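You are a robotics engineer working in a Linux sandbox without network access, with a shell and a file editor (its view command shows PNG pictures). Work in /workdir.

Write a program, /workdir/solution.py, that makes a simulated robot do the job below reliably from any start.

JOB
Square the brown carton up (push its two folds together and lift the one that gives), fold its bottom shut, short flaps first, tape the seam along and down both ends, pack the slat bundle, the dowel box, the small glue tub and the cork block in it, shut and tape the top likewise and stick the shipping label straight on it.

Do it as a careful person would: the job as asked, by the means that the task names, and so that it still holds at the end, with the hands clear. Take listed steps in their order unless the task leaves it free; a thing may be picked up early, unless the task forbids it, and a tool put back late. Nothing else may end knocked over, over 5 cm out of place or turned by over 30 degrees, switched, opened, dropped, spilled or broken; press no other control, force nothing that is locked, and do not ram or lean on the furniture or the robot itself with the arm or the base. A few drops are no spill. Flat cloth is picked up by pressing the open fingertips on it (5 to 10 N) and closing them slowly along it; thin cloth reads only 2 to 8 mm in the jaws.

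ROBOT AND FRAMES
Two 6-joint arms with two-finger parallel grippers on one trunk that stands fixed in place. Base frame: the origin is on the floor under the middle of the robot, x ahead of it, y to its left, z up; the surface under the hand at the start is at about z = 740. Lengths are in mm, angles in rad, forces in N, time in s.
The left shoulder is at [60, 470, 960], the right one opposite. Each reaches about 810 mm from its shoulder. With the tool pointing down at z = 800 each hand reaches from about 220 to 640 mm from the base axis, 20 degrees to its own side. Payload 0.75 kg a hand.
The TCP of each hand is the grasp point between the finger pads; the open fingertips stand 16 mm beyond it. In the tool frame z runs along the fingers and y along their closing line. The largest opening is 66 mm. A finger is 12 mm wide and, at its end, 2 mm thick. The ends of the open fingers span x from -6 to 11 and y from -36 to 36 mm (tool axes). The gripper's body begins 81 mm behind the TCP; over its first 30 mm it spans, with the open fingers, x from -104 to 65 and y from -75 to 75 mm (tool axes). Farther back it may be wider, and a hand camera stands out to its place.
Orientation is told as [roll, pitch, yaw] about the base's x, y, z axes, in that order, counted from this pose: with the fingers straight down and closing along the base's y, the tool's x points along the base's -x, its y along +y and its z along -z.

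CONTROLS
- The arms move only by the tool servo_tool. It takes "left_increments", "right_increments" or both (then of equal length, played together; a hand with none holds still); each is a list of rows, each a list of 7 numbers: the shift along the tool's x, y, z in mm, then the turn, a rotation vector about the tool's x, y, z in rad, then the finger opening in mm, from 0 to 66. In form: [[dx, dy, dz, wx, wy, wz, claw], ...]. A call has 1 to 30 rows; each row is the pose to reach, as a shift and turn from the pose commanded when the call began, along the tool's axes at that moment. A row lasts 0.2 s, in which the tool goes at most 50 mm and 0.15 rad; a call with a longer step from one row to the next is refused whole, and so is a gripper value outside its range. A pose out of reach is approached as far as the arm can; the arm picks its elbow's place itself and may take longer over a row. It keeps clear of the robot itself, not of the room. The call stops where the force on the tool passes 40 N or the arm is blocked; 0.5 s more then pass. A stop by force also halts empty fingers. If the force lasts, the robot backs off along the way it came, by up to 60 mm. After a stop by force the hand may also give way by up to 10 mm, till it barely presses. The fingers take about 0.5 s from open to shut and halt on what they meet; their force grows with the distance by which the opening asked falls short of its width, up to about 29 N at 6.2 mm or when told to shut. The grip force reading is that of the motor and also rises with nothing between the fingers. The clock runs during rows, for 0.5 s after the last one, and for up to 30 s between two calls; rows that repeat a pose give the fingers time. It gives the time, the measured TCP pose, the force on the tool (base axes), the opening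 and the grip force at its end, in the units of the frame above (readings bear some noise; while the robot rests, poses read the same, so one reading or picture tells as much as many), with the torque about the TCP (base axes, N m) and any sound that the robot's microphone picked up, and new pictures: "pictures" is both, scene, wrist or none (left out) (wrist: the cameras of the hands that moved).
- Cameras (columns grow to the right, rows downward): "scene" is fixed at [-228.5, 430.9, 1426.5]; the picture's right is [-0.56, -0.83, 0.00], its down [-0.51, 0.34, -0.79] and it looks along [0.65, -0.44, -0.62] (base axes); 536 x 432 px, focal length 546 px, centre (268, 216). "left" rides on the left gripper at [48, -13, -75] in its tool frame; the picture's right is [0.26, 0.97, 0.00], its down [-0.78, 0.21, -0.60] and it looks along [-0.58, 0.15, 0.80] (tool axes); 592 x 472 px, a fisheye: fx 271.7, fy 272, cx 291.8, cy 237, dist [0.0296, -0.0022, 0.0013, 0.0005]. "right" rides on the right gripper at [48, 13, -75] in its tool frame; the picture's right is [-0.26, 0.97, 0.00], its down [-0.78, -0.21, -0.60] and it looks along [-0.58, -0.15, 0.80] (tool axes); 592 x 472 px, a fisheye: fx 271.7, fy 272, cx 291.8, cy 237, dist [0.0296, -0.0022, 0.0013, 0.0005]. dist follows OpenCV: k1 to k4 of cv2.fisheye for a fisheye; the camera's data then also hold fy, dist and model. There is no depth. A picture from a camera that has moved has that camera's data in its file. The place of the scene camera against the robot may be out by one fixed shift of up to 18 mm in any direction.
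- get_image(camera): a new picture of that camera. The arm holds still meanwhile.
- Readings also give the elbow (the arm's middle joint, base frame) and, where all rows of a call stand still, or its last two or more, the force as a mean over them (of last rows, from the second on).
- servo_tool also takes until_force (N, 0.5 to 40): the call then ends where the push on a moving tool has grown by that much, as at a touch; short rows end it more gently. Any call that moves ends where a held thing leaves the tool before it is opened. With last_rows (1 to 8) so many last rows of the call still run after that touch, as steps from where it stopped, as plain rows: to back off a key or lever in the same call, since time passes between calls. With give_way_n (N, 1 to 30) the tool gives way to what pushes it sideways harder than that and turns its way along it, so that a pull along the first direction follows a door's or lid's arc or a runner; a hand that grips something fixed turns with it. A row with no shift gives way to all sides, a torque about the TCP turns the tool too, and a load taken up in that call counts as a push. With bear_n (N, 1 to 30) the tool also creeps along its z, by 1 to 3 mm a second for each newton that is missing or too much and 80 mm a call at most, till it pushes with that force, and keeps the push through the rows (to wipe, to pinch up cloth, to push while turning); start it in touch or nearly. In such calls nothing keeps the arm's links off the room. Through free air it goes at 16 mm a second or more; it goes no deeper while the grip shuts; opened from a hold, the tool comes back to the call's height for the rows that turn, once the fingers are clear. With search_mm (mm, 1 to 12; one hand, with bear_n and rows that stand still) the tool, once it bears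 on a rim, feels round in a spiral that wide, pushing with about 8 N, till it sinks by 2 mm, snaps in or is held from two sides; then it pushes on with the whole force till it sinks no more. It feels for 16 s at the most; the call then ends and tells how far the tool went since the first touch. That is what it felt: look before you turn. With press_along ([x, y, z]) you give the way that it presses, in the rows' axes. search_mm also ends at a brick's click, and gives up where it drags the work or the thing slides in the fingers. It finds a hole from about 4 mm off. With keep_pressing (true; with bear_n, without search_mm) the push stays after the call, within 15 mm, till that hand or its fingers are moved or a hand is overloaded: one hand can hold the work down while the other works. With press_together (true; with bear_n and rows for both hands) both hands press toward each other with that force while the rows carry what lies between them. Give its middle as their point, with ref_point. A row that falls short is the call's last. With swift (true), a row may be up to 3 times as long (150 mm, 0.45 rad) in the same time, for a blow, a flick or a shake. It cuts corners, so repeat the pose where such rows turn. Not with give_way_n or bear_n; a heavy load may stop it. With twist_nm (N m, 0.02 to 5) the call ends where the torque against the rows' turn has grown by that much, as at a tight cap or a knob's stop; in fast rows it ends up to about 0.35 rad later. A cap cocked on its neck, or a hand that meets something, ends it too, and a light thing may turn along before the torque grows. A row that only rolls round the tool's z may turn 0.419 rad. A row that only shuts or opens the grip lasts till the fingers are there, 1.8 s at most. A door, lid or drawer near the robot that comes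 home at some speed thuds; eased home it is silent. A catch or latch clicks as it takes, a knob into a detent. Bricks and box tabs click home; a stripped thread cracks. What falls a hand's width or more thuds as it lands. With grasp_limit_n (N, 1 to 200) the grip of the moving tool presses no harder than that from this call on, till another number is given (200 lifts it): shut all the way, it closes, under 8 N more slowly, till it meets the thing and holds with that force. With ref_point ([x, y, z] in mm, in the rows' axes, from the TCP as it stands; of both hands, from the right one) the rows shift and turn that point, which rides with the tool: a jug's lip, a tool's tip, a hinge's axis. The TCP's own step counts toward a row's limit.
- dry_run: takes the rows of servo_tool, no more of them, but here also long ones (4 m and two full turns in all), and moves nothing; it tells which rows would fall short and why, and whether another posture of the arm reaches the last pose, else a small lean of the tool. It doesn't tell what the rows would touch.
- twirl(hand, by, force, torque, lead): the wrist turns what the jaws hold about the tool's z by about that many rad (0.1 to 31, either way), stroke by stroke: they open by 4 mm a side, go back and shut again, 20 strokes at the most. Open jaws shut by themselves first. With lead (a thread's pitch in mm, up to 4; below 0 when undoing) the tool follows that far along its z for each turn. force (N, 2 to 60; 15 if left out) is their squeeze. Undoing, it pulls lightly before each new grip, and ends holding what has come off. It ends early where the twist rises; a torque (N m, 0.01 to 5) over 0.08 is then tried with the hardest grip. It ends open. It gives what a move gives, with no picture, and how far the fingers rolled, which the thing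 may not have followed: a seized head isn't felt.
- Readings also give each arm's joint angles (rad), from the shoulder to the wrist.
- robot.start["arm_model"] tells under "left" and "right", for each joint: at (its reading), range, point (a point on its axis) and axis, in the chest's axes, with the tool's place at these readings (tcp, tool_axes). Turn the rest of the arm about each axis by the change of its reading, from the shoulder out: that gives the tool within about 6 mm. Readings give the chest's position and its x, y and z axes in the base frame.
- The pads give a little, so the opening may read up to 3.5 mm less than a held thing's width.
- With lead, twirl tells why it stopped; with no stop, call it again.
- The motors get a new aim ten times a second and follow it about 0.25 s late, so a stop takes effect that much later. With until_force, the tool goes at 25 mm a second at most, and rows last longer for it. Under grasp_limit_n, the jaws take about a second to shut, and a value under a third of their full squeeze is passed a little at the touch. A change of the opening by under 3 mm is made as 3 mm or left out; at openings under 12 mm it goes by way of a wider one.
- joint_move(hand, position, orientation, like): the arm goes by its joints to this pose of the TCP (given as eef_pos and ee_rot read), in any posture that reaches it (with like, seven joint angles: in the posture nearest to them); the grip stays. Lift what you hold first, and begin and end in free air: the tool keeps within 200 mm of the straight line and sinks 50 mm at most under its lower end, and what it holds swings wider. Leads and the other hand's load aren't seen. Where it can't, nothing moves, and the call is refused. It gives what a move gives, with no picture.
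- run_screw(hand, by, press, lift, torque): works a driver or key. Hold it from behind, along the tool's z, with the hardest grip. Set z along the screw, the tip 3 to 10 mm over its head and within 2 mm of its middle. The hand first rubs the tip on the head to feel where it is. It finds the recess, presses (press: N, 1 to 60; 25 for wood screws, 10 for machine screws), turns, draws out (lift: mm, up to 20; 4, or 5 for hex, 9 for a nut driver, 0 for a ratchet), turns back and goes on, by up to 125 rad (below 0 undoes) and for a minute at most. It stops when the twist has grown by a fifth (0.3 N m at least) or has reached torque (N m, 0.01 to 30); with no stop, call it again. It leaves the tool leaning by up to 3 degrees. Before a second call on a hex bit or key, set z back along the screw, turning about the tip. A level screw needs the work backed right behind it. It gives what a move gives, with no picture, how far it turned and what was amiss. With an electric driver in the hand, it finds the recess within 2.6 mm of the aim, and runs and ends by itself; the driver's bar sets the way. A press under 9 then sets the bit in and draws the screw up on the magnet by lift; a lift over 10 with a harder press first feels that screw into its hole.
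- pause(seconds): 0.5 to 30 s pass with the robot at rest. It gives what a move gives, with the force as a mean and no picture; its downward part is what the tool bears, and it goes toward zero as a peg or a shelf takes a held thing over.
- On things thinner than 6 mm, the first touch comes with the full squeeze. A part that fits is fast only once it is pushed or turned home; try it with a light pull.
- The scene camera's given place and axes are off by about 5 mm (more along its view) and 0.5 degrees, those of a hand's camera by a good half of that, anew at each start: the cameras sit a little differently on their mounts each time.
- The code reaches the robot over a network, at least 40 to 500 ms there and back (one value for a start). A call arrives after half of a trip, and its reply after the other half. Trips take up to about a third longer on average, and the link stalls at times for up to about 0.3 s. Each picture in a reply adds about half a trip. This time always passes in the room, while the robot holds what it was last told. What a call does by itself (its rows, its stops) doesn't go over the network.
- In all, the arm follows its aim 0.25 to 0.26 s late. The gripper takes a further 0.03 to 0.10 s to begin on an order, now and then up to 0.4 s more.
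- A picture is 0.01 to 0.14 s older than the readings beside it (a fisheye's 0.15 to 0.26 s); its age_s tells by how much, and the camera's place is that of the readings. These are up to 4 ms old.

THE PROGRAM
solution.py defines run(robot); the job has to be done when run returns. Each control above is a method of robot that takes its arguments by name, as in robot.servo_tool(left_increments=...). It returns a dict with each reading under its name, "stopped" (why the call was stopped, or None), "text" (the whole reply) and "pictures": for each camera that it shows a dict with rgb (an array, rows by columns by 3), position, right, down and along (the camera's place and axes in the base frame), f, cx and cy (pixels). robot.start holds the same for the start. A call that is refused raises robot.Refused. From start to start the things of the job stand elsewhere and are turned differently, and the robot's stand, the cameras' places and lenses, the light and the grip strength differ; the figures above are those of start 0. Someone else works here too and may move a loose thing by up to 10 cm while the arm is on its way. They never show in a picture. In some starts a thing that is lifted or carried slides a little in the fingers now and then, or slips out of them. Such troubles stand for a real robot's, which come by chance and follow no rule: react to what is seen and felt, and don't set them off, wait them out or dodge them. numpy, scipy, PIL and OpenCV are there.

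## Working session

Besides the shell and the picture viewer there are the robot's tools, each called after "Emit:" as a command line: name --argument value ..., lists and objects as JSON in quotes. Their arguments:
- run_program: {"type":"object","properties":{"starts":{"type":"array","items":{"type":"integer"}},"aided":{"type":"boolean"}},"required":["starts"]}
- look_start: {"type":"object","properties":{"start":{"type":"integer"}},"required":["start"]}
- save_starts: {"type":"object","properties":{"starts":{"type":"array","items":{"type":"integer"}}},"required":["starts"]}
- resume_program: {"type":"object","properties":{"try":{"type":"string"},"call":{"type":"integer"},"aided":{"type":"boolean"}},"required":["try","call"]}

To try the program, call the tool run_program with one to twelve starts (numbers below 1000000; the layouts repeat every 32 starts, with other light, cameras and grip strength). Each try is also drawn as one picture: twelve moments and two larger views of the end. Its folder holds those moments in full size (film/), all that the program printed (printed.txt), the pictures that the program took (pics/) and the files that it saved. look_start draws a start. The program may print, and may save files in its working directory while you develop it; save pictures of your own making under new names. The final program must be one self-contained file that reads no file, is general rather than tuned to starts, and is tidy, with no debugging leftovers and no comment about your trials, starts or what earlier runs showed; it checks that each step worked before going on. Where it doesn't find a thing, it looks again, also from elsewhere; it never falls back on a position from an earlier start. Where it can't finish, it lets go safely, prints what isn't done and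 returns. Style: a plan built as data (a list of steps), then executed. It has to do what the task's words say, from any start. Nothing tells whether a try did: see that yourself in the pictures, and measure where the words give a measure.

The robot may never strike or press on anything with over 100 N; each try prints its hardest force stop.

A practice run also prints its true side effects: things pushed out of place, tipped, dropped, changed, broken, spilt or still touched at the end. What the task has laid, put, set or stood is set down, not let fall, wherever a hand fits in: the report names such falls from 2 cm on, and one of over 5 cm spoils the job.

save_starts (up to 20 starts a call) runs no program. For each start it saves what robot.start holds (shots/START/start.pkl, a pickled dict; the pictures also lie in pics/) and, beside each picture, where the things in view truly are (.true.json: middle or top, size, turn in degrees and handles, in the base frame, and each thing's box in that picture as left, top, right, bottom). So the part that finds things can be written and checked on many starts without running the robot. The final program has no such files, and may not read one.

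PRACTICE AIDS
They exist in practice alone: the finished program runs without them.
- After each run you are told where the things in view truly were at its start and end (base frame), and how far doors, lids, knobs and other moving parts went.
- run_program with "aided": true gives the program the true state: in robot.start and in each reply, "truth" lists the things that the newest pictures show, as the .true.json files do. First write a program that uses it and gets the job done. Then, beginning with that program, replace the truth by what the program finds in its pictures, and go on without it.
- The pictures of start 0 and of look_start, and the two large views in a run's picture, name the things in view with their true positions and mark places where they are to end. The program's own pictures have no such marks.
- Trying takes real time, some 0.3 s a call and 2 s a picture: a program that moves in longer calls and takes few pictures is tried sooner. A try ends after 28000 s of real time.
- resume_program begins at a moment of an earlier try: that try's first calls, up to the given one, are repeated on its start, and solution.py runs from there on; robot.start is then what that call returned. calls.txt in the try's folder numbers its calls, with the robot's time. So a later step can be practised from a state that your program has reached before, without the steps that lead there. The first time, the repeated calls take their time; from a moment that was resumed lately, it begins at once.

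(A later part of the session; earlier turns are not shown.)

```bash
cd /workdir && sed -n 1,345p src/i_steps.py
```

```text
# ---------------------------------------------------------------- steps

WORK_PLACE = planar(392, -65, -33)
PACK_PLACE = planar(388, 28, -26)
SURVEY = [(0.77, -0.03, 1.59, -0.14, 0.86, 0.88), (1.37, -0.2, 2.03, -1.02, 1.28, -1.73),
          (-0.17, 0.7, 0.85, 0.93, 1.87, -1.22), (-0.09, 0.35, 1.66, 1.17, 1.0, -1.04),
          (-0.44, -0.2, 2.4, 1.33, 1.08, -1.23), (-0.15, 0.55, 1.68, 1.53, 1.42, 1.19),
          (0.7, 0.15, 1.98, 1.29, -0.57, 2.6), (0.45, 0.1, 2.22, -1.01, -0.53, 2.23),
          (0.6, 0.45, 1.1, 0, 1.4, 0.6), (0.85, 0.3, 1.3, 0, 1.6, 0.85), (0, 0.45, 1.1, 0, 1.45, 0),
          (0, 0.1, 1.55, 0, 1.55, 0)]

# For each item: its place along the carton and toward its front, the height of what lies below, the grip's offset.
SLOTS = dict(slat=(-42, 0, 0, 36), dowel=(42, 26, 0, 10), tub=(-42, 36, 30, 0), cork=(42, 26, 34, 10))


def survey(job):
    """Looks around from many postures, which shows both how the arms truly stand and where the things are."""
    robot, views = job.robot, []
    for arm in robot.arms:
        robot.jump(arm, HOME)
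    for aside in (0, 0.15, -0.15):
        for posture in (*SURVEY, HOME):
            robot.swing({arm: [posture + aside * vec(0, 0, 0, 0, 0, 4)] for arm in robot.arms}, hold=3)
            views += [robot.look(arm) for arm in robot.arms]
        views.append(robot.look())
        if calibrate(robot, views) > 150 and job.find_all(views):
            return
        views.clear()
    raise Failure("not all things are to be seen")


def reach(job, options, cartons=(), without=None, enough=20.0):
    """Chooses a path for each arm and takes the hands to their first waypoints; gives the numbers of the paths."""
    robot = job.robot
    idle = [arm for arm in robot.arms if arm not in options]
    scenes = [job.scene(carton, without) for carton in cartons or [job.carton]]
    margin, picks = choose(options, scenes, *idle, enough=enough)
    print("  pick", round(margin, 1), *[f"{a.name[0]}{v[0]}" for a, v in (picks or {}).items()])  #dev
    if margin < float(os.environ.get('EX', -2)): explain(options, scenes, *idle)  #dev
    if margin < -2:
        raise Failure("the hands cannot get there")
    for arm, (number, postures) in picks.items():
        if arm.opening != options[arm][number][0][1]:
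            robot.go(arm, options[arm][number][0][1])
        travel(robot, arm, postures[0], job.scene())
    robot.settle(*picks, within=3)
    return {arm: number for arm, (number, _) in picks.items()}


def enter(job, arm, paths, **how):
    """Takes one hand to the start of the best of these paths, and gives that path."""
    return paths[reach(job, {arm: paths}, **how)[arm]]


def approach(job, ways, **how):
    """Takes the hands to the carton, looks at it again and gives their paths for where it is now.

    For a carton, ways gives the paths that are open to each arm and the states that it goes through.
    """
    for _ in range(4):
        planned = job.carton
        numbers = reach(job, *ways(planned), **how)
        if near(job.observe().T, planned.T):
            options = ways(job.carton)[0]
            return {arm: options[arm][number] for arm, number in numbers.items()}
    raise Failure("the carton does not stay in its place")


def margin_of(job, options, cartons=(None,), without=None, enough=20.0):
    return choose(options, [job.scene(carton, without) for carton in cartons], enough=enough)[0]


def near(A, B, distance=14, angle=5):
    return max(gap(A, B) / vec(distance, angle)) < 1


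def require(fact, complaint):
    if not fact:
        raise Failure(complaint)


def park(job, *arms):
    for arm in arms or job.robot.arms:
        if abs(arm.q - HOME).max() > 0.1:
            travel(job.robot, arm, HOME, job.scene())


def part(paths, first, last=None):
    return {arm: path[first:last] for arm, path in paths.items()}


def withdraw(robot, arm, distance=60, way=None):
    """Ends a push and draws the hand back, or the given way, as far as the arm easily can."""
    way = -arm.aim[:3, 2] if way is None else way
    poses = (shift(d * way) @ arm.aim for d in np.linspace(distance, 8, 8))
    robot.go(arm, 0 * Z, next((T for T in poses if continued(arm, arm.q, T) is not None), arm.aim), step=15, hold=1)


def watch(job, arm, target, distance=330, side=None):
    """Points the hand's camera at the target from this side, or else from the shoulder's, if the arm can."""
    paths = watch_paths(arm, target, distance, arm.shoulder - target if side is None else side)
    if arm not in job.held and choose({arm: paths}, [job.scene()], job.robot.other(arm))[0] > 10:
        enter(job, arm, paths)
        job.robot.go(arm, arm.aim)


def locate(job, arm, name):
    """Where a thing is now; if it is not seen at once, the hand goes to look for it."""
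    last = job.things[name][:3, 3]
    for n, target in enumerate([None, last, *(last + rot(Z, a) @ (120 * X) for a in (0, 120, 240))]):
        if n:
            watch(job, arm, target)
        if job.spot(name, job.glance(arm), anywhere=n > 1):
            return job.things[name]
    raise Failure(f"the {name} is not to be seen")


def at_work(height=HEIGHT / 2 + FLAP):
    return shift(0, 0, TABLE + height) @ WORK_PLACE


def at_packing():
    return Carton(shift(0, 0, TABLE + HEIGHT / 2 + 2) @ PACK_PLACE, 90, [0] * 4 + [90] * 4)


def work_room():
    """Balls that fill the room on the table in which the carton is going to stand."""
    return np.concatenate([placed(shift(0, 0, TABLE + 20) @ T, box_balls(vec(LENGTH + 14, WIDTH + 14, 40)))
                           for T in (WORK_PLACE, PACK_PLACE)])


def free_spot(job, name, taken, middle, yaws, rating):
    """A pose for the thing on the table, away from all else and from the taken balls, that is rated well."""
    T, balls = job.things[name], np.concatenate([placed(T, box_balls(np.maximum(size, 30))) for T, size in boxes_of(name, np.eye(4))])
    solids, spots = Solids([job.carton.hull(), *job.boxes(name)]), []
    for x, y, _ in ground_grid(middle, (160, 240), 25).reshape(-1, 3):
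        if x > 335 and cv2.pointPolygonTest(job.ground, (x, y), True) > 25:
            for spot in (planar(x, y, yaw, T[2, 3]) for yaw in yaws):
                room = min(solids.distance(placed(spot, balls)), Solids(boxes_of(name, spot)).distance(taken), 45)
                spots.append((room - norm(vec(x, y) - middle) / 12, room, spot))
    rated = ((min(room - 15, rating(spot)), spot) for _, room, spot in sorted(spots, key=lambda s: -s[0])[:50])
    margin, spot = max(rated, key=lambda r: r[0], default=(-np.inf, None))
    print('  spot', name, round(margin, 1), spot is not None and (spot[:2, 3].round(), round(heading(spot[:, 0]))))  #dev
    require(margin > -10, f"there is no free spot for the {name}")
    return spot


def move_item(job, name, taken):
    """Puts an item where it is out of the way and can be taken the way it is packed."""
    arm = job.robot.left
    T = locate(job, arm, name)

    def margin(T, lean, askew):
        return margin_of(job, {arm: grasp_paths(name, T, lean, askew)}, without=name, enough=8) - askew / 4

    lean, askew = max(itertools.product((35, 43, 50, 24, 12), (0, 13, 19, 26)), key=lambda style: margin(T, *style))
    print('  style', lean, askew)  #dev
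    spot = free_spot(job, name, taken, (470, 380), range(0, 180, 45),
                     lambda T: min(margin(T, lean, 0), packing_margin(job, name, T, 0)))
    pick(job, arm, name, lambda T: grasp_paths(name, T, lean, askew), top_hold(name, lean))
    set_down(job, arm, grasp_paths(name, shift(0, 0, 2) @ spot, lean, 0))
    locate(job, arm, name)


def packing_margin(job, name, T, askew):
    paths = grasp_paths(name, T, PACK_LEAN, askew, SLOTS[name][3])
    return margin_of(job, {job.robot.left: paths}, [at_packing()], name, enough=8)


def make_room(job):
    """Moves what lies where the carton is going to stand, or where the hands must get at its folds."""
    left, right = job.robot.arms
    hands = [hand_balls(*on_fold(ground_of(job.carton), 2, (0, 0), 10)[:2]) for on_fold in (on_low_fold, on_high_fold)]
    taken = np.concatenate([work_room() + (0, 0, 0, 12), *hands])

    def in_the_way(name):
        return Solids(boxes_of(name, job.things[name])).distance(taken) < 8

    def gun_margin(T):
        return min(margin_of(job, {right: gun_paths(T)}, [carton], "gun", 10) for carton in (job.carton, Carton(at_work(), 90)))

    for name in filter(in_the_way, SIZES):
        move_item(job, name, taken)
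    if in_the_way("gun") or gun_margin(job.things["gun"]) < 5:
        before_label = placed(job.things["feeder"], np.array([(0, -130, 0, 40)]))
        spot = free_spot(job, "gun", np.r_[taken, before_label], (540, -350), range(-45, 46, 15), gun_margin)
        take_gun(job)
        set_down(job, right, gun_paths(spot))
        locate(job, right, "gun")
    park(job)


def break_open(job, paths):
    """Pushes the folds together and lifts the right one, which gives only if it is pushed between its two boards."""
    robot, ground = job.robot, ground_of(job.carton) @ shift(8 * Y)
    (left, low), (right, high) = ((arm, paths[arm][1][0]) for arm in robot.arms)
    inward = ground[:3, 1]

    def squeeze(force):
        robot.move({left: [-force * inward - 7 * Z], right: [force * inward]}, hold=4)

    robot.move({left: [shift(0, 0, 14) @ low], right: [shift(0, 0, 5) @ high]}, step=12, hold=2)
    robot.settle(left, right)
    robot.move({left: [(low, -7 * Z)], right: [(shift(0, 0, -10) @ high, -4 * Z)]}, step=4, hold=4)
    level = right.now[2, 3] + 8
    print('  touch', round(left.now[2, 3] - low[2, 3], 1), round(right.now[2, 3] - high[2, 3] + 9.2, 1))  #dev
    if left.now[2, 3] < low[2, 3] + 5 and level < high[2, 3] + 4:
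        start = shift(0, 0, level - high[2, 3]) @ high
        robot.go(right, (start, 0 * Z), shift(16 * inward) @ start, step=5, hold=2)
        for _ in range(3):
            if abs(level - right.now[2, 3]) > 0.4:
                robot.go(right, shift((level - right.now[2, 3]) * Z + inward) @ right.aim, hold=1)
        squeeze(9)
        print('  contact', round(right.now[2, 3] - level, 1), round((right.now - high - left.now + low)[:3, 3] @ inward, 1))  #dev
        if abs(right.now[2, 3] - level - 0.5) < 2.2 and (right.now - high - left.now + low)[:3, 3] @ inward < 27:
            robot.go(right, shift(0, 0, 24) @ right.aim, step=4, hold=1)
            for force in (18, 23):
                squeeze(force - 3)
                squeeze(force)
                if job.observe(lying(ground, 12), lying(ground @ turn(X, -4, LENGTH / 2 * Y), 2), corner=3).corner > 7:
                    return True
            squeeze(9)
            robot.go(right, shift(0, 0, -22) @ right.aim, step=4)
    robot.move({arm: [0 * Z, paths[arm][1], paths[arm][0]] for arm in robot.arms}, step=10)
    return False


def square_up(job):
    """Opens the lying carton well past square, since its creases spring back. Meanwhile it slides to the right."""
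    robot = job.robot
    left, right = robot.arms
    if job.carton.corner > 75:
        return
    flat = job.carton.corner < 7
    angles = [a for a in (20, 32, 45, 58, 70, 82, 92, 105, 117, 129, 140) if a > job.carton.corner + 5]

    def ways(carton, slide):
        ground = ground_of(carton)
        stages = [(ground, 2 if flat else carton.corner)]
        stages += [(ground @ shift(0, 8 - np.interp(a, (angles[0] - 8, 92), (0, slide)), 0), a) for a in angles]
        cartons = [lying(*stage) for stage in (stages[0], *stages)]
        cartons += [lying(stages[-1][0], angle) for angle in (120, 104, 104, 95, 88, 84)]
        return dict(zip(robot.arms, squaring_paths(stages))), cartons

    slide = max((130, 170, 90, 210, 50, 0),
                key=lambda slide: margin_of(job, *ways(job.carton, slide)) - abs(slide - 130 * flat) / 20)
    print('  slide', slide)  #dev
    for _ in range(5):
        paths = approach(job, lambda carton: ways(carton, slide))
        end = ground_of(ways(job.carton, slide)[1][-1])
        if not flat:
            robot.move(part(paths, 0, 2), step=10, hold=2)
            robot.settle(left, right)
        if not flat or break_open(job, paths):
            break
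        job.observe(lying(ground_of(job.carton), 2))
    else:
        raise Failure("the fold does not give")
    job.mishaps = [*(lying(end, corner) for corner in (84, 2, 20, 40, 62)), lying(ground_of(job.carton), 2)]
    last = len(paths[left]) - 3
    robot.move(part(paths, 2, last), step=7, hold=2)
    robot.move({left: [0 * Z], right: [-16 * Z + 2 * end[:3, 1]]}, hold=2)
    rel(job, '95', left, right)  #dev
    robot.go(left, *paths[left][last:], step=15)
    robot.go(right, *paths[right][last:-6], step=8, hold=6)
    robot.go(right, *paths[right][-6:], step=7, hold=2)
    require(job.observe(*job.mishaps, corner=7).corner > 75, "the carton springs back")


def stand_up(job):
    """Stands the lying carton on its top flaps at the work place."""
    if job.carton.T[2, 2] < 0.5:
        stages = ((0.15, 70), (0.4, 100), (0.7, 90), (1, 45), (1, 2))
        carry(job, [shift(0, 0, height) @ blend(job.carton.T, at_work(), t) for t, height in stages], bend=14)


def carry(job, poses, bend=0):
    """Pinches a long flap with the hand that is better placed and takes the carton through these poses."""
    robot = job.robot

    def ways(carton, arm):
        cartons = [carton.changed(T=T) for T in (carton.T, carton.T, *poses, poses[-1])]
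        return {arm: pinch_paths(cartons[1:-1], bend)}, cartons

    arm = max(robot.arms, key=lambda arm: margin_of(job, *ways(job.carton, arm)))
    park(job, robot.other(arm))
    path = approach(job, lambda carton: ways(carton, arm))[arm]
    job.mishaps = [job.carton, job.carton.changed(T=poses[-1])]
    robot.go(arm, path[0], path[1][0], step=15, hold=2)
    robot.go(arm, 0.0, hold=4)
    arm.load = (0.05, 0 * Z)
    robot.go(arm, *path[2:-2], step=14, hold=2)
    grip = inv(job.observe(job.carton.changed(T=poses[-2]), spread=ALOFT).T) @ arm.aim
    robot.go(arm, poses[-2] @ grip, step=10)
    robot.go(arm, poses[-1] @ grip, step=8, hold=2)
    arm.load = (0.0, 0 * Z)
    robot.go(arm, path[-1][1], hold=3)
    withdraw(robot, arm, 70)
    job.observe(job.carton.changed(T=poses[-1]))
    job.mishaps = []


def slide_to_work(job):
    goal = at_work(job.carton.T[2, 3] - TABLE)
    if not near(job.carton.T, goal) and not job.carton.trapped:
        carry(job, [blend(job.carton.T, goal, t) for t in (0.5, 1)])
        require(near(job.carton.T, goal, 25, 8), "the carton is not at the work place")


def fold_short_flaps(job):
    """Creases both short flaps; the right hand stays on the far one."""
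    robot, angles = job.robot, np.linspace(0, 93, 9)
    left, right = robot.arms
    if job.carton.trapped:
        return

    def ways(carton):
        carton = carton.changed(corner=90)
        return ({left: short_flap_paths(carton, 3, angles), right: short_flap_paths(carton, 1, angles)},
                [carton.folded(angle) for angle in (0, 0, *angles)])

    paths = approach(job, ways)
    robot.move(paths, step=7)
    robot.call("pause", seconds=15)
    robot.go(left, *paths[left][-2:-5:-1], (paths[left][-5][0], 0 * Z), backed(paths[left][-5], 40), step=10, hold=1)
    carton = job.carton.changed(corner=np.clip(job.carton.corner, 87, 93))
    flaps = job.observe(carton.folded(94, *carton.flaps[[0, 2]], 55), flaps=(3, 25, 3, 25)).flaps
    require(flaps[1] > 75 and flaps[3] > 30, "the short flaps are not folded")


def lever(job, i):
    """Tips a long flap over the short ones with the left hand; gives a function that takes the hand away again."""
    robot, left = job.robot, job.robot.left

    def ways(carton):
        return {left: lever_paths(carton, i)}, [carton.folded(90, *(angle, -5)[::1 - i]) for angle in [0] * 7 + [35] * 3]

    path, hinge = approach(job, ways)[left], job.carton.hinge(i)
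    robot.go(left, *path, step=6, hold=2)

    def leave():
        moved = job.carton.hinge(i) @ inv(hinge)
        robot.go(left, *((moved @ T, opening, 0 * Z) for T, opening, _ in path[-2:-5:-1] + path[2::-1]), step=8)
```

```bash
cd /workdir && sed -n 346,700p src/i_steps.py
```

```text
    return leave


def tuck_front_flap(job):
    """Bends the front flap a little over the far short flap, if the carton's skew lets that rise into its way."""
    if job.carton.corner > 89 and not job.carton.trapped:
        leave = lever(job, 2)
        job.robot.call("pause", seconds=15)
        job.observe(job.carton.folded(96, job.carton.flaps[0], 38))
        leave()
        job.observe(job.carton.folded(96, job.carton.flaps[0], 13, 68), flaps=(3, 3, 8, 10))


def fold_front_flap(job):
    """Folds the front flap and holds it down; meanwhile the tipped back flap keeps the short flaps from rising."""
    robot = job.robot
    left, right = robot.arms
    if job.carton.shut:
        return
    leave = None if job.carton.trapped else lever(job, 0)
    if leave:
        withdraw(robot, right, 40)
        flaps = job.observe(job.carton.folded(88, 33, job.carton.flaps[2], 92), flaps=(14, 12, 3, 0)).flaps
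        require(flaps[0] > 18 and flaps[1] > 72, "the back flap does not keep the short flaps down")
    angles = np.linspace(job.carton.flaps[2], 90, 10)

    def ways(carton):
        return {right: front_flap_paths(carton, angles)}, [carton.folded(90, 35, a) for a in (*angles[[0, 0]], *angles)]

    path = approach(job, ways)[right]
    robot.move({right: path, left: [left.push - bool(leave) * push * (1, 1, 0) for _, _, push in path]}, step=7)
    robot.go(right, -22 * Z)
    outcomes = (job.carton.folded(90, job.carton.flaps[0], angle) for angle in (90, angles[0]))
    require(job.observe(*outcomes, flaps=(3, 0, 3, 0)).flaps[2] > 75, "the front flap does not go down")
    if leave:
        leave()
        job.carton = job.carton.folded(90, 13, 90)


def fold_back_flap(job):
    """Folds the back flap; then the left hand holds both long flaps down."""
    robot, angles = job.robot, np.linspace(max(job.carton.flaps[0] - 13, 0), 90, 10)
    left, right = robot.arms
    if job.carton.shut:
        return

    def ways(carton):
        return ({left: back_flap_paths(carton.folded(90, angles[0]), angles)},
                [carton.folded(90, a, 90) for a in (*angles[[0, 0]], *angles, 90, 90)])

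    paths = approach(job, ways)
    paths[right] = [right.push - push * (1, 1, 0) for _, _, push in paths[left]]
    robot.move(paths, step=7, hold=2)
    withdraw(robot, right)
    check_shut(job)


def check_shut(job):
    outcomes = (job.carton.folded(90, *angles) for angles in ((90, 90), (90, 50), (50, 90), (50, 50), (13, 50)))
    require(job.observe(*outcomes, flaps=(3, 0, 3, 0)).shut, "the long flaps do not stay down")
    job.carton = job.carton.folded(90, 90, 90)


def pick(job, arm, name, ways, hold):
    """Takes a thing up; ways gives the paths down to it, and hold is the tool's pose in the thing's axes."""
    robot = job.robot
    for _ in range(7):
        if arm in job.held:
            return
        T = locate(job, arm, name)
        path = enter(job, arm, ways(T), without=name, enough=10)
        if not job.spot(name, job.glance(arm)) or not near(job.things[name], T):
            continue
        job.homes.setdefault(name, job.things[name])
        path = job.ways_back[arm] = [(job.things[name] @ inv(T) @ tool, opening) for tool, opening in path]
        for waypoint in path[1:]:
            robot.go(arm, waypoint, step=12, hold=2)
            robot.settle(arm)
        robot.go(arm, 0.0, hold=6, grasp_limit_n=SQUEEZES[name])
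        print('  grip', name, arm.width, arm.squeeze, (arm.now - arm.aim)[:3, 3].round(1))  #dev
        job.hold(arm, name, inv(hold))
        job.first_grips[arm] = inv(hold)
        try:
            if abs(arm.width - GRIP_WIDTHS[name]) < 7:
                robot.go(arm, path[1][0], path[0][0], step=10, hold=1)
                continue
        except Slip:
            pass
        job.let_go(arm, path[0][1])
        robot.go(arm, path[0])
    raise Failure(f"the {name} does not stay in the hand")


def set_down(job, arm, paths, opening=None):
    """Lowers what the hand holds along one of these paths, lets go of it and returns the way it came."""
    robot = job.robot
    path = enter(job, arm, [[(T, 0.0) for T, _ in path] for path in paths], enough=10)
    name, grip = job.held[arm][0], job.see_grip(arm)
    meant, real = ([apply(T, CORNERS * size) for T, size in boxes_of(name, path[-1][0] @ grip)]
                   for grip in (job.first_grips[arm], grip))
    slid = np.mean(meant, (0, 1)) - np.mean(real, (0, 1))
    slid[2] = (slid[2] + np.min(meant, (0, 1))[2] - np.min(real, (0, 1))[2]) / 2
    poses = [shift(slid) @ T for T, _ in path]
    robot.go(arm, *poses[:-1], step=15, hold=2)
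    robot.settle(arm)
    robot.go(arm, poses[-1], step=6, hold=2)
    print('  down', I(slid), '|', I((arm.now - arm.aim)[:3, 3]))  #dev
    job.let_go(arm, opening or paths[0][0][1])
    robot.go(arm, *poses[-2::-1], step=15, hold=1, grasp_limit_n=200)


def put_back(job):
    """Sets what the hands hold down where they took it."""
    for arm in list(job.held):
        set_down(job, arm, [job.ways_back[arm]])


def take_gun(job):
    pick(job, job.robot.right, "gun", gun_paths, GUN_HOLD)


def pin(job):
    """The left hand pins the shut carton to the table, out of the gun's way."""
    left = job.robot.left
    job.robot.go(left, *approach(job, lambda carton: ({left: pin_paths(carton)}, ()))[left], step=8, hold=1)


def guide_roller(job, *places):
    """Takes the gun's roller through these places; gives what is heard meanwhile."""
    robot, right = job.robot, job.robot.right
    robot.heard = ""
    robot.go(right, *(roller_at(job.carton, job.held[right][1], *place) for place in places), step=5, hold=3)
    if not right.push.any():
        robot.settle(right, within=3)
    'DRY' in globals() or print('  s', I(places[-1]), '|', I((right.now - right.aim)[:3, 3] @ job.carton.T[:3, :3]), right.width, robot.heard.replace('heard: ', ' '))  #dev
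    return robot.heard


def lay_tape(job, start, end, push, rips):
    """Presses tape on from one place of the roller to another, harder each time until it is heard to unroll."""
    start, end, push = vec(*start), vec(*end), vec(*push)
    off = np.r_[-12 * unit(push), 0]
    for force in (push, 1.25 * push, 1.5 * push):
        guide_roller(job, start + off)
        job.observe()
        job.see_grip(job.robot.right)
        guide_roller(job, start + off)
        heard = guide_roller(job, start, (*start, *force), (*end, *force))
        guide_roller(job, end, end + off)
        if heard.count("rip") >= rips:
            return
    raise Failure("the tape does not stick")


def tape_seam(job):
    """Tapes up the far wall, along the seam and down the near wall, and tips the gun onto its blade."""
    robot = job.robot
    left, right = robot.arms
    if not left.push.any():
        pin(job)
    outline = [(145, -8, -2), (130, 72, 0), (35, 59, 10)]
    enter(job, right, [[roller_at(job.carton, job.held[right][1], *place) for place in outline]])
    lay_tape(job, (126, -8, -2), (126, 40, -2), (-10, 0), rips=2)
    guide_roller(job, (134, 72, 0))
    lay_tape(job, (94, 59, 8), (28, 59, 10), (0, -14), rips=3)
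    withdraw(robot, left)
    pin(job)
    lay_tape(job, (28, 59, 10), (-106, 59, 12), (0, -14), rips=4)
    guide_roller(job, (-134, 68, 45))
    lay_tape(job, (-126, 42, 62), (-126, 0, 62), (8, 0), rips=2)
    guide_roller(job, (-126, 2, 62), (-126, 2, 62, 8))
    require(any("snap" in guide_roller(job, (-126, 2, *cut)) for cut in ((46, 8), (40, 10), (34, 13))), "the tape is not cut")
    away = (-150, 0, 40), (-145, 85, 36), (60, 120, 10)
    robot.go(right, *(roller_at(job.carton, job.held[right][1], *place) for place in away), step=12)
    withdraw(robot, left)
    check_shut(job)


def check_tape(job):
    for arm, x in zip(job.robot.arms, (-1, 1)):
        watch(job, arm, apply(job.carton.T, (x * LENGTH / 2, 0, 30)), 260, x * job.carton.T[:3, 0])
    job.observe()


def turn_over(job):
    """Squeezes the carton between both hands, rolls it over and sets it on its bottom at the packing place."""
    robot = job.robot
    left, right = robot.arms
    if job.carton.flaps[4] > 45:
        return
    air, goal = planar(420, 0, -24, TABLE + 220), shift(0, 0, 1) @ at_packing().T @ turn(Y, 180)

    def ways(carton, sense):
        rolls = [air @ turn(Y, sense * angle, -30 * Z) for angle in range(0, 181, 30)]
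        poses = [carton.T, carton.T, blend(shift(0, 0, 40) @ carton.T, air, 0.2), *rolls, shift(0, 0, 50) @ goal, goal, goal]
        cartons = [carton.changed(T=T) for T in poses]
        return {left: [squeeze_path(cartons, 1, 0.0, (0.7, aside)) for aside in (0, 0.3, -0.3)],
                right: [squeeze_path(cartons, -1, 32.0, slant, -sense * roll)
                        for slant in ((0.08, 0.04), (0.12, 0), (0.09, 0.1)) for roll in (90, 105, 120, 75, -90)]}, cartons

    sense = max((1, -1), key=lambda sense: margin_of(job, *ways(job.carton, sense)))
    paths = approach(job, lambda carton: ways(carton, sense), enough=12)
    job.mishaps = [job.carton.changed(T=goal).turned_over().turned_round(), job.carton]
    robot.move({arm: [path[0], path[1][0], *np.linspace(0 * Z, path[1][2], 8)] for arm, path in paths.items()}, step=6, hold=2)
    robot.move(part(paths, 2, -1), step=10, hold=2)
    robot.move({arm: [*np.linspace(arm.push, 0 * Z, 8), path[-1]] for arm, path in paths.items()}, step=8, hold=1)
    for arm in robot.arms:
        withdraw(robot, arm)
    require(job.observe(*job.mishaps).flaps[4] > 45, "the carton has not turned over")
    job.mishaps = []


def pack(job, name):
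    left, offset = job.robot.left, SLOTS[name][3]
    if name in job.things and packing_margin(job, name, locate(job, left, name), 13) < 2:
        move_item(job, name, work_room())
    pick(job, left, name, lambda T: grasp_paths(name, T, PACK_LEAN, 13, offset), top_hold(name, PACK_LEAN, offset))
    path = approach(job, lambda carton: ({left: [stow_path(carton, name, *SLOTS[name])]}, ()), enough=10)[left]
    set_down(job, left, [path], min(left.width + 14, 66.0))
    peek(job, name)  #dev
    del job.things[name]


def label_places(carton):
    return [carton.T @ planar(0, -34, yaw, HEIGHT / 2 + 2) for yaw in (90, -90)]


def take_label(job):
    robot, right = job.robot, job.robot.right
    holds = [hold for hold in label_holds()
             if any(margin_of(job, {right: label_paths(T, [hold])}) > 6 for T in label_places(job.carton))]
    for _ in range(5):
        if right in job.held:
            return
        T = locate(job, right, "feeder")
        number = reach(job, {right: label_paths(T, holds)}, without="feeder", enough=10)[right]
        job.spot("feeder", job.glance(right))
        if near(job.things["feeder"], T):
            path = job.ways_back[right] = label_paths(job.things["feeder"], holds)[number]
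            for waypoint in path[:2]:
                robot.go(right, waypoint, step=10, hold=2)
                robot.settle(right)
            robot.go(right, 0.0, hold=5)
            job.hold(right, "label", inv(holds[number]))
            robot.go(right, path[2], step=6, hold=2)
            peek(job, 'label')  #dev
    raise Failure("the label does not come off the feeder")


def stick_label(job):
    """Lays the label on; the left hand tacks it down before the right one lets go, and then presses all over it."""
    robot = job.robot
    left, right = robot.arms
    grip = job.held[right][1]

    def ways(carton):
        return {right: [[(T, 0.0) for T, _ in path[::-1]] for place in label_places(carton)
                        for path in label_paths(shift(0, 0, 6) @ place, [inv(grip)])]}, ()

    watch(job, left, job.carton.T[:3, 3], 380)
    (above, _), (down, _), (out, _) = approach(job, ways)[right]
    robot.go(right, above, down, step=6, hold=2)
    robot.settle(right)
    right.cargo, place = right.cargo[:0], shift(0, 0, -6) @ down @ grip
    tack = enter(job, left, press_paths(place, [(0, 25)]))
    robot.go(left, *tack[:4], step=6, hold=2)
    job.let_go(right, (shift(0, 0, 5) @ down, 12.0))
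    del job.things["label"]
    robot.go(right, shift(0, 0, 5) @ out, step=6)
    robot.go(left, *tack[4:], step=6)
    park(job, right)
    robot.go(left, *enter(job, left, press_paths(place, list(itertools.product((-18, 18), range(-44, 45, 22))))), step=8)
    withdraw(robot, left)
    peek(job, 'label')  #dev


def return_gun(job):
    """Puts the gun where it lay at first, having pushed the carton away from there."""
    robot, right = job.robot, job.robot.right
    if right not in job.held and near(locate(job, right, "gun"), job.homes["gun"], 25, 12):
        return
    put_back(job)
    goal = at_work(job.carton.T[2, 3] - TABLE) @ shift(0, 140, 0)

    def ways(carton):
        cartons = [carton.changed(T=blend(carton.T, goal, t)) for t in (0, 0, 0, 1)]
        return {right: shove_paths(cartons)}, cartons

    if not near(job.carton.T, goal, 50, 90):
        robot.move(approach(job, ways), step=10)
        withdraw(robot, right)
        job.observe(job.carton.changed(T=goal))
    take_gun(job)
    set_down(job, right, gun_paths(job.homes["gun"]))
    require(near(locate(job, right, "gun"), job.homes["gun"], 25, 12), "the gun is not in its place")
```

```bash
cd /workdir && cat src/g_sight.py dev/devtools.py dev/rep.py dev/y1.py
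```

```text
# ---------------------------------------------------------------- seeing

# Log ratios of red to green and of green to blue in per cent, counted from those of the table. The robot is grey.
TINTS = dict(grey=(-8, -11), slate=(-20, -23), blue=(-36, -40), green=(-50, 14), mint=(-29, -3), table=(0, 0),
             tan=(5, 16), orange=(20, 48), red=(58, 0))
COLOURS = [*TINTS, "white"]
CARD = "tan orange"
TABLE_AREA = (490, 0), (340, 720)

# The height of each thing's middle over the table, and the boxes that it shows. A flat square stands for a disc.
LOOKS = dict(
    leaflet=(4, [("white", (15, 0, 0), (30, 420, 0))]),
    carton=(0, [(CARD, (0, -75, 5), (241, 370, 10))]),
    gun=(29, [("red", (-88, -17, 0), (129, 20, 26)), ("red", (35, 8, 27), (74, 74, 0)),
              ("orange red", (35, 8, 24), (110, 110, 0))]),
    feeder=(75, [("white", (0, 0, 0), (76, 114, 0)), ("slate blue white", (0, 26, -38), (120, 118, 74))]),
    slat=(15, [("blue slate", (0, 0, 0), (42, 46, 30)), ("tan orange white blue slate", (0, 0, 0), (140, 46, 30))]),
    dowel=(17, [("green mint", (0, 0, 0), (85, 52, 34))]),
    tub=(17, [("red", (0, 0, 17), (55, 55, 0))]),
    cork=(14, [(CARD, (0, 0, 0), (90, 50, 28))]))


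def shades_of(view):
    """For each pixel its two tints and its log brightness, in per cent."""
    red, green, blue = cv2.split(100 * np.log(cv2.GaussianBlur(view.rgb.astype(np.float32), (0, 0), 0.6) + 6))
    return cv2.merge([red - green, green - blue, green])


def sample(image, uv, how=cv2.INTER_LINEAR):
    values = cv2.remap(image, uv.reshape(len(uv), -1, 2).astype(np.float32), None, how)
    return values.reshape(uv.shape[:-1] + image.shape[2:])


def ground_grid(middle, half, pitch):
    xs, ys = (np.arange(m - h, m + h, pitch) for m, h in zip(middle, half))
    return np.stack(np.meshgrid(xs, ys, TABLE, indexing="ij"), -1)[:, :, 0]


def table_tint(views, points):
    shades = np.array([sample(shades_of(view), view.project(points)) for view in views])
    return np.median(shades[shades[..., 2] > np.percentile(shades[..., 2], 95) - 45], 0)[:2]


def classify(view, tint):
    """Gives each pixel of the view the number of its colour."""
    view.shades = shades_of(view)
    tints = cv2.GaussianBlur(view.shades[..., :2], (0, 0), 0.8) - tint
    view.colours = np.argmin([((tints - t) ** 2).sum(2) for t in np.float32([*TINTS.values()])], 0).astype(np.uint8)
    view.colours[(view.colours < 2) & (view.shades[..., 2] > 505)] = COLOURS.index("white")
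    view.colours[view.shades[..., 2] + view.shades[..., 0] < 350] = COLOURS.index("grey")
    return view


def among(colours, names):
    return np.array([colour in names.split() for colour in COLOURS])[colours]


def colour_map(views, grid, names, screens=()):
    """For each point the share of the views that show one of these colours; near and steep views count most."""
    votes, total, screens = 0, 0, Solids(screens)
    for view in views:
        colours, sight = sample(view.colours, view.project(grid), cv2.INTER_NEAREST), view.eye - grid
        shown = (colours > 0) & ~screens.hide(grid.reshape(-1, 3), view.eye).reshape(colours.shape)
        weight = shown * (300 * sight[..., 2] / norm(sight) ** 2) ** 4
        votes, total = votes + weight * among(colours, names), total + weight
    return np.float32(votes / (total + 1e-4))


def search(views, looks, near=None, turns=(), screens=(), pitch=4.0):
    """The likeliest poses of a thing: anywhere on the table, or near a pose and turned from it by one of these."""
    height, parts = looks
    if near is None:
        grid, yaws = ground_grid(*TABLE_AREA, pitch), np.arange(-180, 180, 7.5)
    else:
        grid, yaws = ground_grid(near[:2, 3], (130 + parts[0][2][0],) * 2, pitch), heading(near[:, 0]) + turns
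    scores = np.zeros((len(yaws), *grid.shape[:2]))
    for names, centre, size in parts:
        seen = colour_map(views, grid + (height + centre[2] + size[2] / 2) * Z, names, screens)
        span = pitch * ((norm(vec(*centre[:2])) + norm(vec(*size[:2])) / 2 + 24) // pitch)
        around = ground_grid((pitch / 2, pitch / 2), (span + pitch / 2,) * 2, pitch)
        for score, yaw in zip(scores, yaws):
            local = (around @ rot(Z, yaw) - centre)[..., :2]
            out = norm(local) - size[0] / 2 if size[0] == size[1] else (abs(local) - vec(*size[:2]) / 2).max(2)
            inside, rim = out < 0, (out >= 0) & (out < 16)
            score += cv2.filter2D(seen, -1, inside / inside.sum() - rim / rim.sum(), borderType=cv2.BORDER_REPLICATE)
    for _ in range(3):
        k, i, j = np.unravel_index(scores.argmax(), scores.shape)
        if scores[k, i, j] > 0.12 * len(parts):
            yield planar(*grid[i, j, :2], yaws[k], TABLE + height)
        scores[:, norm(grid - grid[i, j]) < 40] = -1


def edge_pieces(size):
    """Pairs of points that cut the edges of a box, or the rim of a disc, into short pieces."""
    if size[0] == size[1]:
        lines = [np.array([size[0] / 2 * vec(cosd(a), sind(a), 0) for a in range(0, 361, 15)])]
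    else:
        corners = np.unique(CORNERS * size, axis=0)
        lines = [np.linspace(a, b, int(np.sqrt(norm(a - b))))
                 for a, b in itertools.combinations(corners, 2) if (a != b).sum() == 1 and norm(a - b) > 12]
    return np.concatenate([np.stack([line[:-1], line[1:]], 1) for line in lines])


def find_edges(view, pieces, inner, names, blur):
    """Looks across the pieces for edges that have one of these colours on their inner side.

    Gives for each piece the direction across it, how far off its edge is, how sure that is and whether it is in view.
    """
    middles, ends = pieces.mean(1), view.project(pieces)
    across = unit(np.cross(pieces[:, 1] - pieces[:, 0], middles - view.eye))
    across *= np.where(((middles - inner) * across).sum(1) < 0, -1, 1)[:, None]
    stride = view.project(middles + across) - view.project(middles)
    step = np.maximum(0.9 / np.maximum(norm(stride), 0.01), blur / 4)[:, None]
    offsets = np.arange(-13, 14) * step
    uv = np.linspace(ends[:, 0], ends[:, 1], 5, axis=1)[:, None] + (offsets[..., None] * stride[:, None])[:, :, None]
    shades, colours = sample(view.shades, uv), sample(view.colours, uv, cv2.INTER_NEAREST)
    contrast = norm(np.median(shades[:, 2:] - shades[:, :-2], 2) * (1.5, 2, 1))
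    before, peak, after = contrast[:, 1:-3], contrast[:, 2:-2], contrast[:, 3:-1]
    offsets = offsets[:, 3:-3] + step * (after - before) / np.maximum(4 * peak - 2 * before - 2 * after, 1e-3)
    weights = (peak >= np.maximum(before, after)) * peak ** 4 / (peak ** 4 + 10.0 ** 4)
    weights *= among(colours[:, :-6], names).mean(2) * (0.15 + 0.85 * (colours[:, 6:] > 0).mean(2))
    weights *= np.exp(-0.5 * offsets ** 2 / (blur ** 2 + step ** 2))
    sure = weights.sum(1)
    shown = (colours[:, 9:18] > 0).mean((1, 2)) > 0.7
    return across / np.hypot(blur, step), (weights * offsets).sum(1) / (sure + 1e-6) / np.hypot(blur, step[:, 0]), sure, shown


def fit(views, model, spread, names, screens, blurs, start=0.0):
    """Moves the boxes that model(x) gives onto the edges in the views; x is expected within spread of zero.

    Gives a score, the share of the edges that were found, and x.
    """
    x, boxes = spread * 0 + start, model(spread * 0)
    local = [edge_pieces(size) for _, size in boxes]
    owner, local = np.repeat(range(len(boxes)), list(map(len, local))), np.concatenate(local)

    def place(x):
        boxes = model(x)
        T = np.array([T for T, _ in boxes])[owner]
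        return local @ T[:, :3, :3].transpose(0, 2, 1) + T[:, None, :3, 3], T[:, :3, 3], boxes

    for n, blur in enumerate(blurs):
        pieces, inner, boxes = place(x)
        middles, solids = pieces.mean(1), Solids([*boxes, *screens])
        if n % 4 == 0:
            motion = np.stack([place(x + e)[0].mean(1) - middles for e in np.eye(len(x))], -1)
        A, b, found, missed = np.diag(spread ** -2.0), -x / spread ** 2, 0, 0
        for view in views:
            k = view.frames(middles) & ~solids.hide(middles, view.eye)
            if k.any():
                across, off, sure, shown = find_edges(view, pieces[k], inner[k], names, blur)
                J = np.einsum("ni,nij->nj", across, motion[k])
                JW = J.T * sure / (sure + 0.3)
                A, b = A + JW @ J, b + JW @ off
                found, missed = found + np.minimum(sure, 1)[shown].sum(), missed + np.maximum(1 - sure, 0)[shown].sum()
        x = x + 1.2 * np.linalg.solve(A, b)
    return found - missed / 2 - 2 * np.log1p((x / spread) ** 2).sum(), found / (found + missed + 8), x


def colour_misses(views, boxes, names, screens):
    """For each box, how many of its points are seen in a colour other than its own, and how many are seen at all."""
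    counts, screens = np.zeros((2, len(boxes))), Solids(screens)
    for i, ((T, size), own) in enumerate(zip(boxes, names)):
        shares = [(0.3,) if side == min(size) else (-0.33, 0, 0.33) for side in size]
        points = apply(T, size * list(itertools.product(*shares)))
        for view in views:
            colours = sample(view.colours, view.project(points), cv2.INTER_NEAREST)
            colours = colours[(colours > 0) & ~screens.hide(points, view.eye)]
            counts[:, i] += (~among(colours, own)).sum(), len(colours)
    return counts


def best(fits):
    return max(fits, key=lambda result: result[0], default=(0, 0, None))


def fit_thing(views, name, T, spread, screens=()):
    """The score, the share of edges found and the pose of the thing's best match near T."""
    def model(x):
        return [(T @ nudge(x) @ shift(*middle), vec(*size)) for _, middle, size in LOOKS[name][1]]

    names = [own for own, _, _ in LOOKS[name][1]]
    score, share, x = fit(views, model, spread, " ".join(names), screens, (6, 5, 4, 3, 2, 1.5, 1.2, 1.2))
    wrong, seen = colour_misses(views, model(x), names, screens)
    likely = (wrong < 0.7 * seen + 1).all()
    return score - 100 * (not likely), share * likely, T @ nudge(x)


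def fit_carton(views, carton, spread, screens=()):
    """Likewise for the carton; the spread is that of its place (3), attitude (3), corner and upper flaps (4)."""
    def varied(x):
        T = shift(carton.T[:3, 3]) @ nudge(x) @ pose(R=carton.T[:3, :3])
        return Carton(T, carton.corner + x[6], carton.flaps + np.r_[x[7:], np.zeros(4)])

    def fits(starts, blurs):
        for start in starts:
            score, share, x = fit(views, lambda x: varied(x).boxes(), spread, CARD, screens, blurs, start)
            wrong, _ = colour_misses(views, varied(x).boxes(), itertools.repeat(CARD + " white"), screens)
            yield score - 2 * wrong.sum(), share, x

    coarse, fine, each = (9, 7, 5, 4, 3, 2, 1.5, 1.5), (5, 3, 2, 1.5), np.eye(len(spread))
    match = best(fits([0], coarse))
    for i in np.flatnonzero(spread[:7] > 5):
        if match[1] < 0.55:
            match = best([match, *fits([match[2] + k * spread * each[i] for k in (-1.2, 1.2)], coarse)])
    for i in 7 + np.flatnonzero(spread[7:] > 5):
        changes = np.linspace(0, 90, 6) - carton.flaps[i - 7]
        starts = [match[2] + (change - match[2][i]) * each[i] for change in changes if abs(change) < 2.5 * spread[i]]
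        match = best([match, *fits(starts, fine)])
    return *match[:2], varied(match[2])

import pickle, os, glob, time, traceback
np.set_printoptions(precision=2, suppress=True, linewidth=200)
LOG = []; TRUTH = {}; DEV = dict(calls=0, quiet=True, time=0)
_call = Robot.call
def _devcall(self, control, **a):
    try: r = _call(self, control, **a)
    except Refusal as e:
        print('  REFUSED', DEV['calls'], control, str(e)[:330 if DEV.get('ref') != str(e) else 20], np.round(a.get('like', 0), 2)); DEV['ref'] = str(e); raise
    DEV['calls'] += 1
    DEV['time'] = r.get('time', DEV['time'])
    for t in r.get('truth') or []: TRUTH[t['name']] = dict(t, seen=DEV['calls'])
    extra = [l for l in r['text'].split('\n') if not l.startswith(('left_', 'right_', 'time', 'chest', 'taken', 'stops so far', 'heard: rip', 'left joints', 'right joints'))]
    extra += [l for l in r['text'].split('\n') if l.startswith(('left_', 'right_')) and l.split(':')[0].split('_', 1)[1] not in ('eef_pos', 'ee_rot', 'contact_force', 'mean force', 'ft_torque', 'width', 'gripper_force', 'joint angles', 'elbow')]
    if extra or r['stopped']: print('  !', DEV['calls'], *[e.split('; the commanded')[0] for e in extra])
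    return r
Robot.call = _devcall
_play = Robot.play
def _devplay(self, tracks, **o):
    before = {a.name: a.q for a in tracks}
    r = _play(self, tracks, **o)
    LOG.append(('play', DEV['calls'], {a.name: dict(q0=before[a.name], rows=np.array([x[0] for x in tracks[a]]), trim=a.trim.copy(), q=a.joints + a.offset, now=a.now, aim=a.aim, force=a.force, torque=a.torque, width=a.width, stopped=r) for a in tracks}))
    return r
Robot.play = _devplay
_look = Robot.look
def _devlook(self, arm=None):
    v = _look(self, arm)
    LOG.append(('view', DEV['calls'], dict({k: x for k, x in vars(v).items() if k != 'arm'}, name=arm.name if arm else 'scene', truth=dict(TRUTH), step=DEV.get('step'), hands={a.name: (a.now, a.joints + a.offset, a.width) for a in self.arms})))
    return v
Robot.look = _devlook
def st(tag, *arms):
    for a in arms:
        print(f"{tag} #{DEV['calls']} {a.name[0]}", a.now[:3, 3].round(0), 'err', (a.now - a.aim)[:3, 3].round(1), np.degrees(rotvec(a.now @ inv(a.aim))).round(1), 'F', a.force.round(0), 'w', a.width, a.squeeze)
def tr(tag='', *more):
    o = []
    for n, t in TRUTH.items():
        if t['seen'] < DEV['calls']: continue
        if 'now' in t: o.append(''.join(w[0] for w in n.split()[2:]) + f"={t['now']:.0f}")
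        elif n == 'brown carton' or any(m in n for m in more): o.insert(0, f"{n.split()[-1]} {t['centre']} yaw {t['yaw']} tilt {t['tilt']}")
    print('  T', tag, f"#{DEV['calls']}", ' '.join(o))
def dump_state(job):
    link = job.robot.link; job.robot.link = None
    try: s = pickle.dumps(_flat(job))
    finally: job.robot.link = link
    return s
def _flat(o, memo=None):
    memo = {} if memo is None else memo
    if type(o).__name__ in globals() and hasattr(o, '__dict__') and type(o) is globals()[type(o).__name__]:
        if id(o) in memo: return ('@ref', id(o))
        memo[id(o)] = 1; return ('@obj', id(o), type(o).__name__, {k: _flat(v, memo) for k, v in vars(o).items()})
    if isinstance(o, dict): return ('@dict', [(_flat(k, memo), _flat(v, memo)) for k, v in o.items()])
    if isinstance(o, (list, tuple)): return ('@seq', type(o), [_flat(v, memo) for v in o])
    return o
def _unflat(o, memo):
    if not isinstance(o, tuple): return o
    if o[0] == '@ref': return memo[o[1]]
    if o[0] == '@dict': return {_unflat(k, memo): _unflat(v, memo) for k, v in o[1]}
    if o[0] == '@seq': return o[1](_unflat(v, memo) for v in o[2])
    x = memo[o[1]] = object.__new__(globals()[o[2]])
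    for k, v in o[3].items(): x.__dict__[k] = _unflat(v, memo)
    return x
def checkpoint(job, name):
    pickle.dump((dump_state(job), DEV['calls'], dict(TRUTH), name), open(f"ck_{DEV['time']:.1f}_{job.robot.right.reading[0, 3]:.0f}.pkl", 'wb'))
    print(f"CK {name} call {DEV['calls']} t={DEV['time']:.0f}")
def restore(link):
    """job and the name of the last finished step, if this is a resumed try"""
    for t in link.start.get('truth') or []: TRUTH[t['name']] = dict(t, seen=0)
    if link.start['time'] < 0.3: return None, None
    fs = [(abs(float(f.split('_')[-2]) - link.start['time']) + abs(float(f.split('_')[-1][:-4]) - link.start['right_eef_pos'][0]) // 2, -os.path.getmtime(f), f) for f in glob.glob('/workdir/runs/*/ck_*.pkl') if f.split('/')[-2].split('start')[1].split('_')[0] == os.getcwd().split('start')[1].split('_')[0]]
    f = min(fs); s, DEV['calls'], t, name = pickle.load(open(f[2], 'rb')); print('restored', f[2][14:], name, round(f[0], 2))
    for k, v in t.items(): TRUTH.setdefault(k, v)
    job = upgrade(_unflat(pickle.loads(s), {})); job.robot.link = link
    for a in job.robot.arms:
        a.read(link.start)
        for k in ('push', 'pushing'): a.__dict__.setdefault(k, np.zeros(3))
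        a.__dict__.setdefault('cargo', np.zeros((0, 4))); a.__dict__.setdefault('synced', False)
    return job, name
def run_steps(link, make, steps):
    job, done = restore(link)
    if job is None: job = make(link)
    names = steps.split()
    try:
        for s in names[names.index(done) + 1 if done else 0:]:
            DEV['step'] = s; globals()[s](job); checkpoint(job, s)
    except Failure as e: print('FAILURE', DEV['step'], e)
    except Exception: print(traceback.format_exc()[-900:])
    finally: pickle.dump(LOG, open('log.pkl', 'wb'))
import builtins
def print(*a, **k):
    with open('out.txt', 'a') as f: builtins.print(*a, file=f, **k)

NAMES = dict(slat='slat bundle', dowel='dowel box', tub='small glue tub', cork='cork block', gun='red tape gun', feeder='shipping label', label='shipping label')
FRAME = [np.eye(4)]
def true_pose(name):
    t = TRUTH[NAMES.get(name, name)]; return FRAME[0] @ pose(t['centre'], rot(Z, t['yaw']))
def fresh(name, n=2): return NAMES[name] in TRUTH and TRUTH[NAMES[name]]['seen'] >= DEV['calls'] - n
def explain(options, scenes, idle=None):
    tracks = []
    for arm, paths in options.items():
        rs = [rate(arm, p, scenes) for p in paths]; k = int(np.argmax([r[0] for r in rs])); m, qs = rs[k]; p = paths[k]
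        print(arm.name, [round(max(-99, r[0])) for r in rs][:16])
        if qs is None:
            print('   ', [max([round(ease(arm, q)) for q in arm.postures(w[0])], default=None) for w in p]); continue
        print('  ease', [round(ease(arm, q)) for q in qs]); print('  dist', [round(s.clearance(arm_balls(arm, q, w[1]))) for q, w, s in zip(qs, p, itertools.cycle(scenes))])
        d, n, B = min((s.distance(b[None]), n, tuple(b)) for n, (q, s) in enumerate(zip(qs, itertools.cycle(scenes))) for b in arm_balls(arm, q, 0)[len(FINGER_BALLS):]); print('  ball', round(d), n, np.round(B), apply(inv(arm.fk(qs[n])), B[:3]).round())
        tracks.append([loaded_balls(arm, q, w[1]) for q, w in zip(qs, p)])
    if idle and tracks: tracks.append([loaded_balls(idle, idle.q, idle.width)] * len(tracks[0]))
    if len(tracks) == 2: print('  hands', [round(d) for d in map(ball_distance, *tracks)])
def true_carton(since=3):
    fr = {n[13:]: t for n, t in TRUTH.items() if n.startswith('brown carton') and 'centre' in t and t['seen'] >= max(x['seen'] for x in TRUTH.values()) - since}
    sides = ['back', 'right', 'front', 'left']
    a = [180 - t['now'] if n == 'back wall' else t['now'] for n, t in fr.items() if n.endswith('wall')]
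    names = [s + ' wall' if s != 'front' else '' for s in sides] + [f'{s} {e} flap' for e in ('bottom', 'top') for s in sides]
    c = Carton(np.eye(4), np.mean(a) if a else 90, [TRUTH.get('brown carton ' + n, {}).get('now', 0) for n in names[4:]])
    P = np.array([(T[:3, 3], apply(FRAME[0], fr[n]['centre'])) for n, (T, _) in zip(names, c.boxes()) if n in fr]); m = P.mean(0)
    U, _, V = np.linalg.svd((P[:, 1] - m[1]).T @ (P[:, 0] - m[0])); R = U @ np.diag([1, 1, np.linalg.det(U @ V)]) @ V
    return c.changed(T=pose(m[1] - R @ m[0], R))
def nearest_telling(c, like): return min((c, c.turned_round(), c.turned_over(), c.turned_over().turned_round()), key=lambda k: gap(k.T, like.T)[1])
def I(a): return ' '.join(str(int(round(x))) for x in np.ravel(a))
def tell(c): return f"{I(c.T[:3, 3])} y{heading(c.T[:3, 0]):.0f} c{c.corner:.0f} [{I(c.flaps[:4])}]"
def safe(f):
    def g(*a):
        try: f(*a)
        except Exception as e: print('  ?', f.__name__, repr(e)[:60])
    return g
@safe
def report_all(job, views):
    print('\n  rise', job.robot.left.rise[2].round(1))
    if TRUTH:
        FRAME[0] = np.eye(4); ks = [k for k in job.things if NAMES.get(k) in TRUTH]
        P = np.array([(true_pose(k)[:2, 3], job.things[k][:2, 3]) for k in ks]); ok = norm(P[:, 0] - P[:, 1]) < 25; m = P[ok].mean(0); a, b = (P[ok] - m).transpose(1, 0, 2)
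        R = rot(Z, np.degrees(np.arctan2((a[:, 0] * b[:, 1] - a[:, 1] * b[:, 0]).sum(), (a * b).sum())))
        job.frame = FRAME[0] = pose(np.r_[m[1], 0] - R @ np.r_[m[0], 0], R)
        print('  found', *[f"{k} {norm((job.things[k] - true_pose(k))[:2, 3]):.1f}" for k in ks])
@safe
def report_carton(job, views, expected, result):
    s, share, c = result; o = f"  C#{DEV['calls']} {s:.0f} {share:.2f} {tell(c)}"
    LOG.append(('carton', DEV['calls'], dict(expected=[vars(e) for e in expected], got=vars(c), tints={v.arm.name if v.arm else 'scene': job.tints[v.arm] for v in views}, frame=FRAME[0])))
    if TRUTH:
        t = nearest_telling(true_carton(2), c); d = gap(t.T, c.T)
        o += f' e{d[0]:.1f}' if d[0] < 4 and d[1] < 2 and abs(t.corner - c.corner) < 3 and abs(t.flaps - c.flaps).max() < 7 else f' TRUE {tell(t)} {I(t.flaps[4:])} a{d[1]:.0f}'
    print(o)
@safe
def report_thing(job, name, score, share, T):
    o = f"  L#{DEV['calls']} {name} {score:.0f} {share:.2f} {I(T[:3, 3])} y{heading(T[:, 0]):.0f}"
    if TRUTH and fresh(name): G = true_pose(name); o += f" e {I((T - G)[:3, 3])} y{wrap(heading(T[:, 0]) - heading(G[:, 0]), 180) * (name != 'tub'):.0f}" + (' TILT' * (TRUTH[NAMES[name]]['tilt'] > 3))
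    print(o)
@safe
def report_grip(job, arm, score, share, T):
    name, grip = job.held[arm]; N = arm.now @ job.first_grips[arm]; D = inv(N) @ T
    o = f"  G#{DEV['calls']} {name} {score:.0f} {share:.2f} d {I(D[:3, 3])} r {np.degrees(rotvec(D)).round(1)} w{arm.width}"
    if TRUTH and fresh(name): o += f" true {I(apply(inv(N), true_pose(name)[:3, 3]))}"
    print(o)
@safe
def peek(job, name):
    if not TRUTH or 'DRY' in globals(): return
    job.robot.look(job.robot.right if job.held else job.robot.left); t = TRUTH[NAMES[name]]; G = true_pose(name)
    N = job.robot.right.now @ job.held[job.robot.right][1] if job.held else job.carton.T
    print('  P', name, fresh(name, 0), I(apply(inv(N), G[:3, 3])), 'yaw', round(wrap(heading(G[:, 0]) - heading(N[:, 0]), 360)), 'tilt', t['tilt'])
@safe
def rel(job, tag, *arms):
    if not TRUTH or 'DRY' in globals(): return
    R = job.carton.T[:3, :3]; job.robot.look(arms[0]); c = nearest_telling(true_carton(0), job.carton)
    print('  R', tag, *[I((a.now - a.aim)[:3, 3] @ R) + ';' for a in arms], tell(c))
def upgrade(job):
    FRAME[0] = getattr(job, 'frame', np.eye(4)); return job
def run(link):
    job, done = restore(link); job = job or Job(link); n0, k0 = map(int, done.split()[0].split('.')) if done else (0, -1)
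    def wrapped(n, k, step):
        def f(job):
            DEV['step'] = getattr(step, '__name__', None) or step.keywords['name']; c = DEV['calls']; step(job)
            if DEV['calls'] > c: checkpoint(job, f"{n}.{k} {DEV['step']}")
        return f
    try:
        for n, (title, steps) in list(enumerate(PLAN))[n0:STOP]:
            steps = [wrapped(n, k, s) for k, s in enumerate(steps)]
            if not any(succeeds(job, title, [wrapped(n, -1, start_afresh)] + steps if attempt else steps[(k0 + 1) * (n == n0):]) for attempt in range(TRIES)):
                succeeds(job, 'let go', [let_go_of_all, put_back]); print('NOT DONE', title); break
        else: print('ALL DONE', round(time.process_time()))
    except Exception: print('CRASH', traceback.format_exc()[-900:])
    finally: pickle.dump(LOG, open('log.pkl', 'wb'))
STOP = 99; TRIES = 2
```

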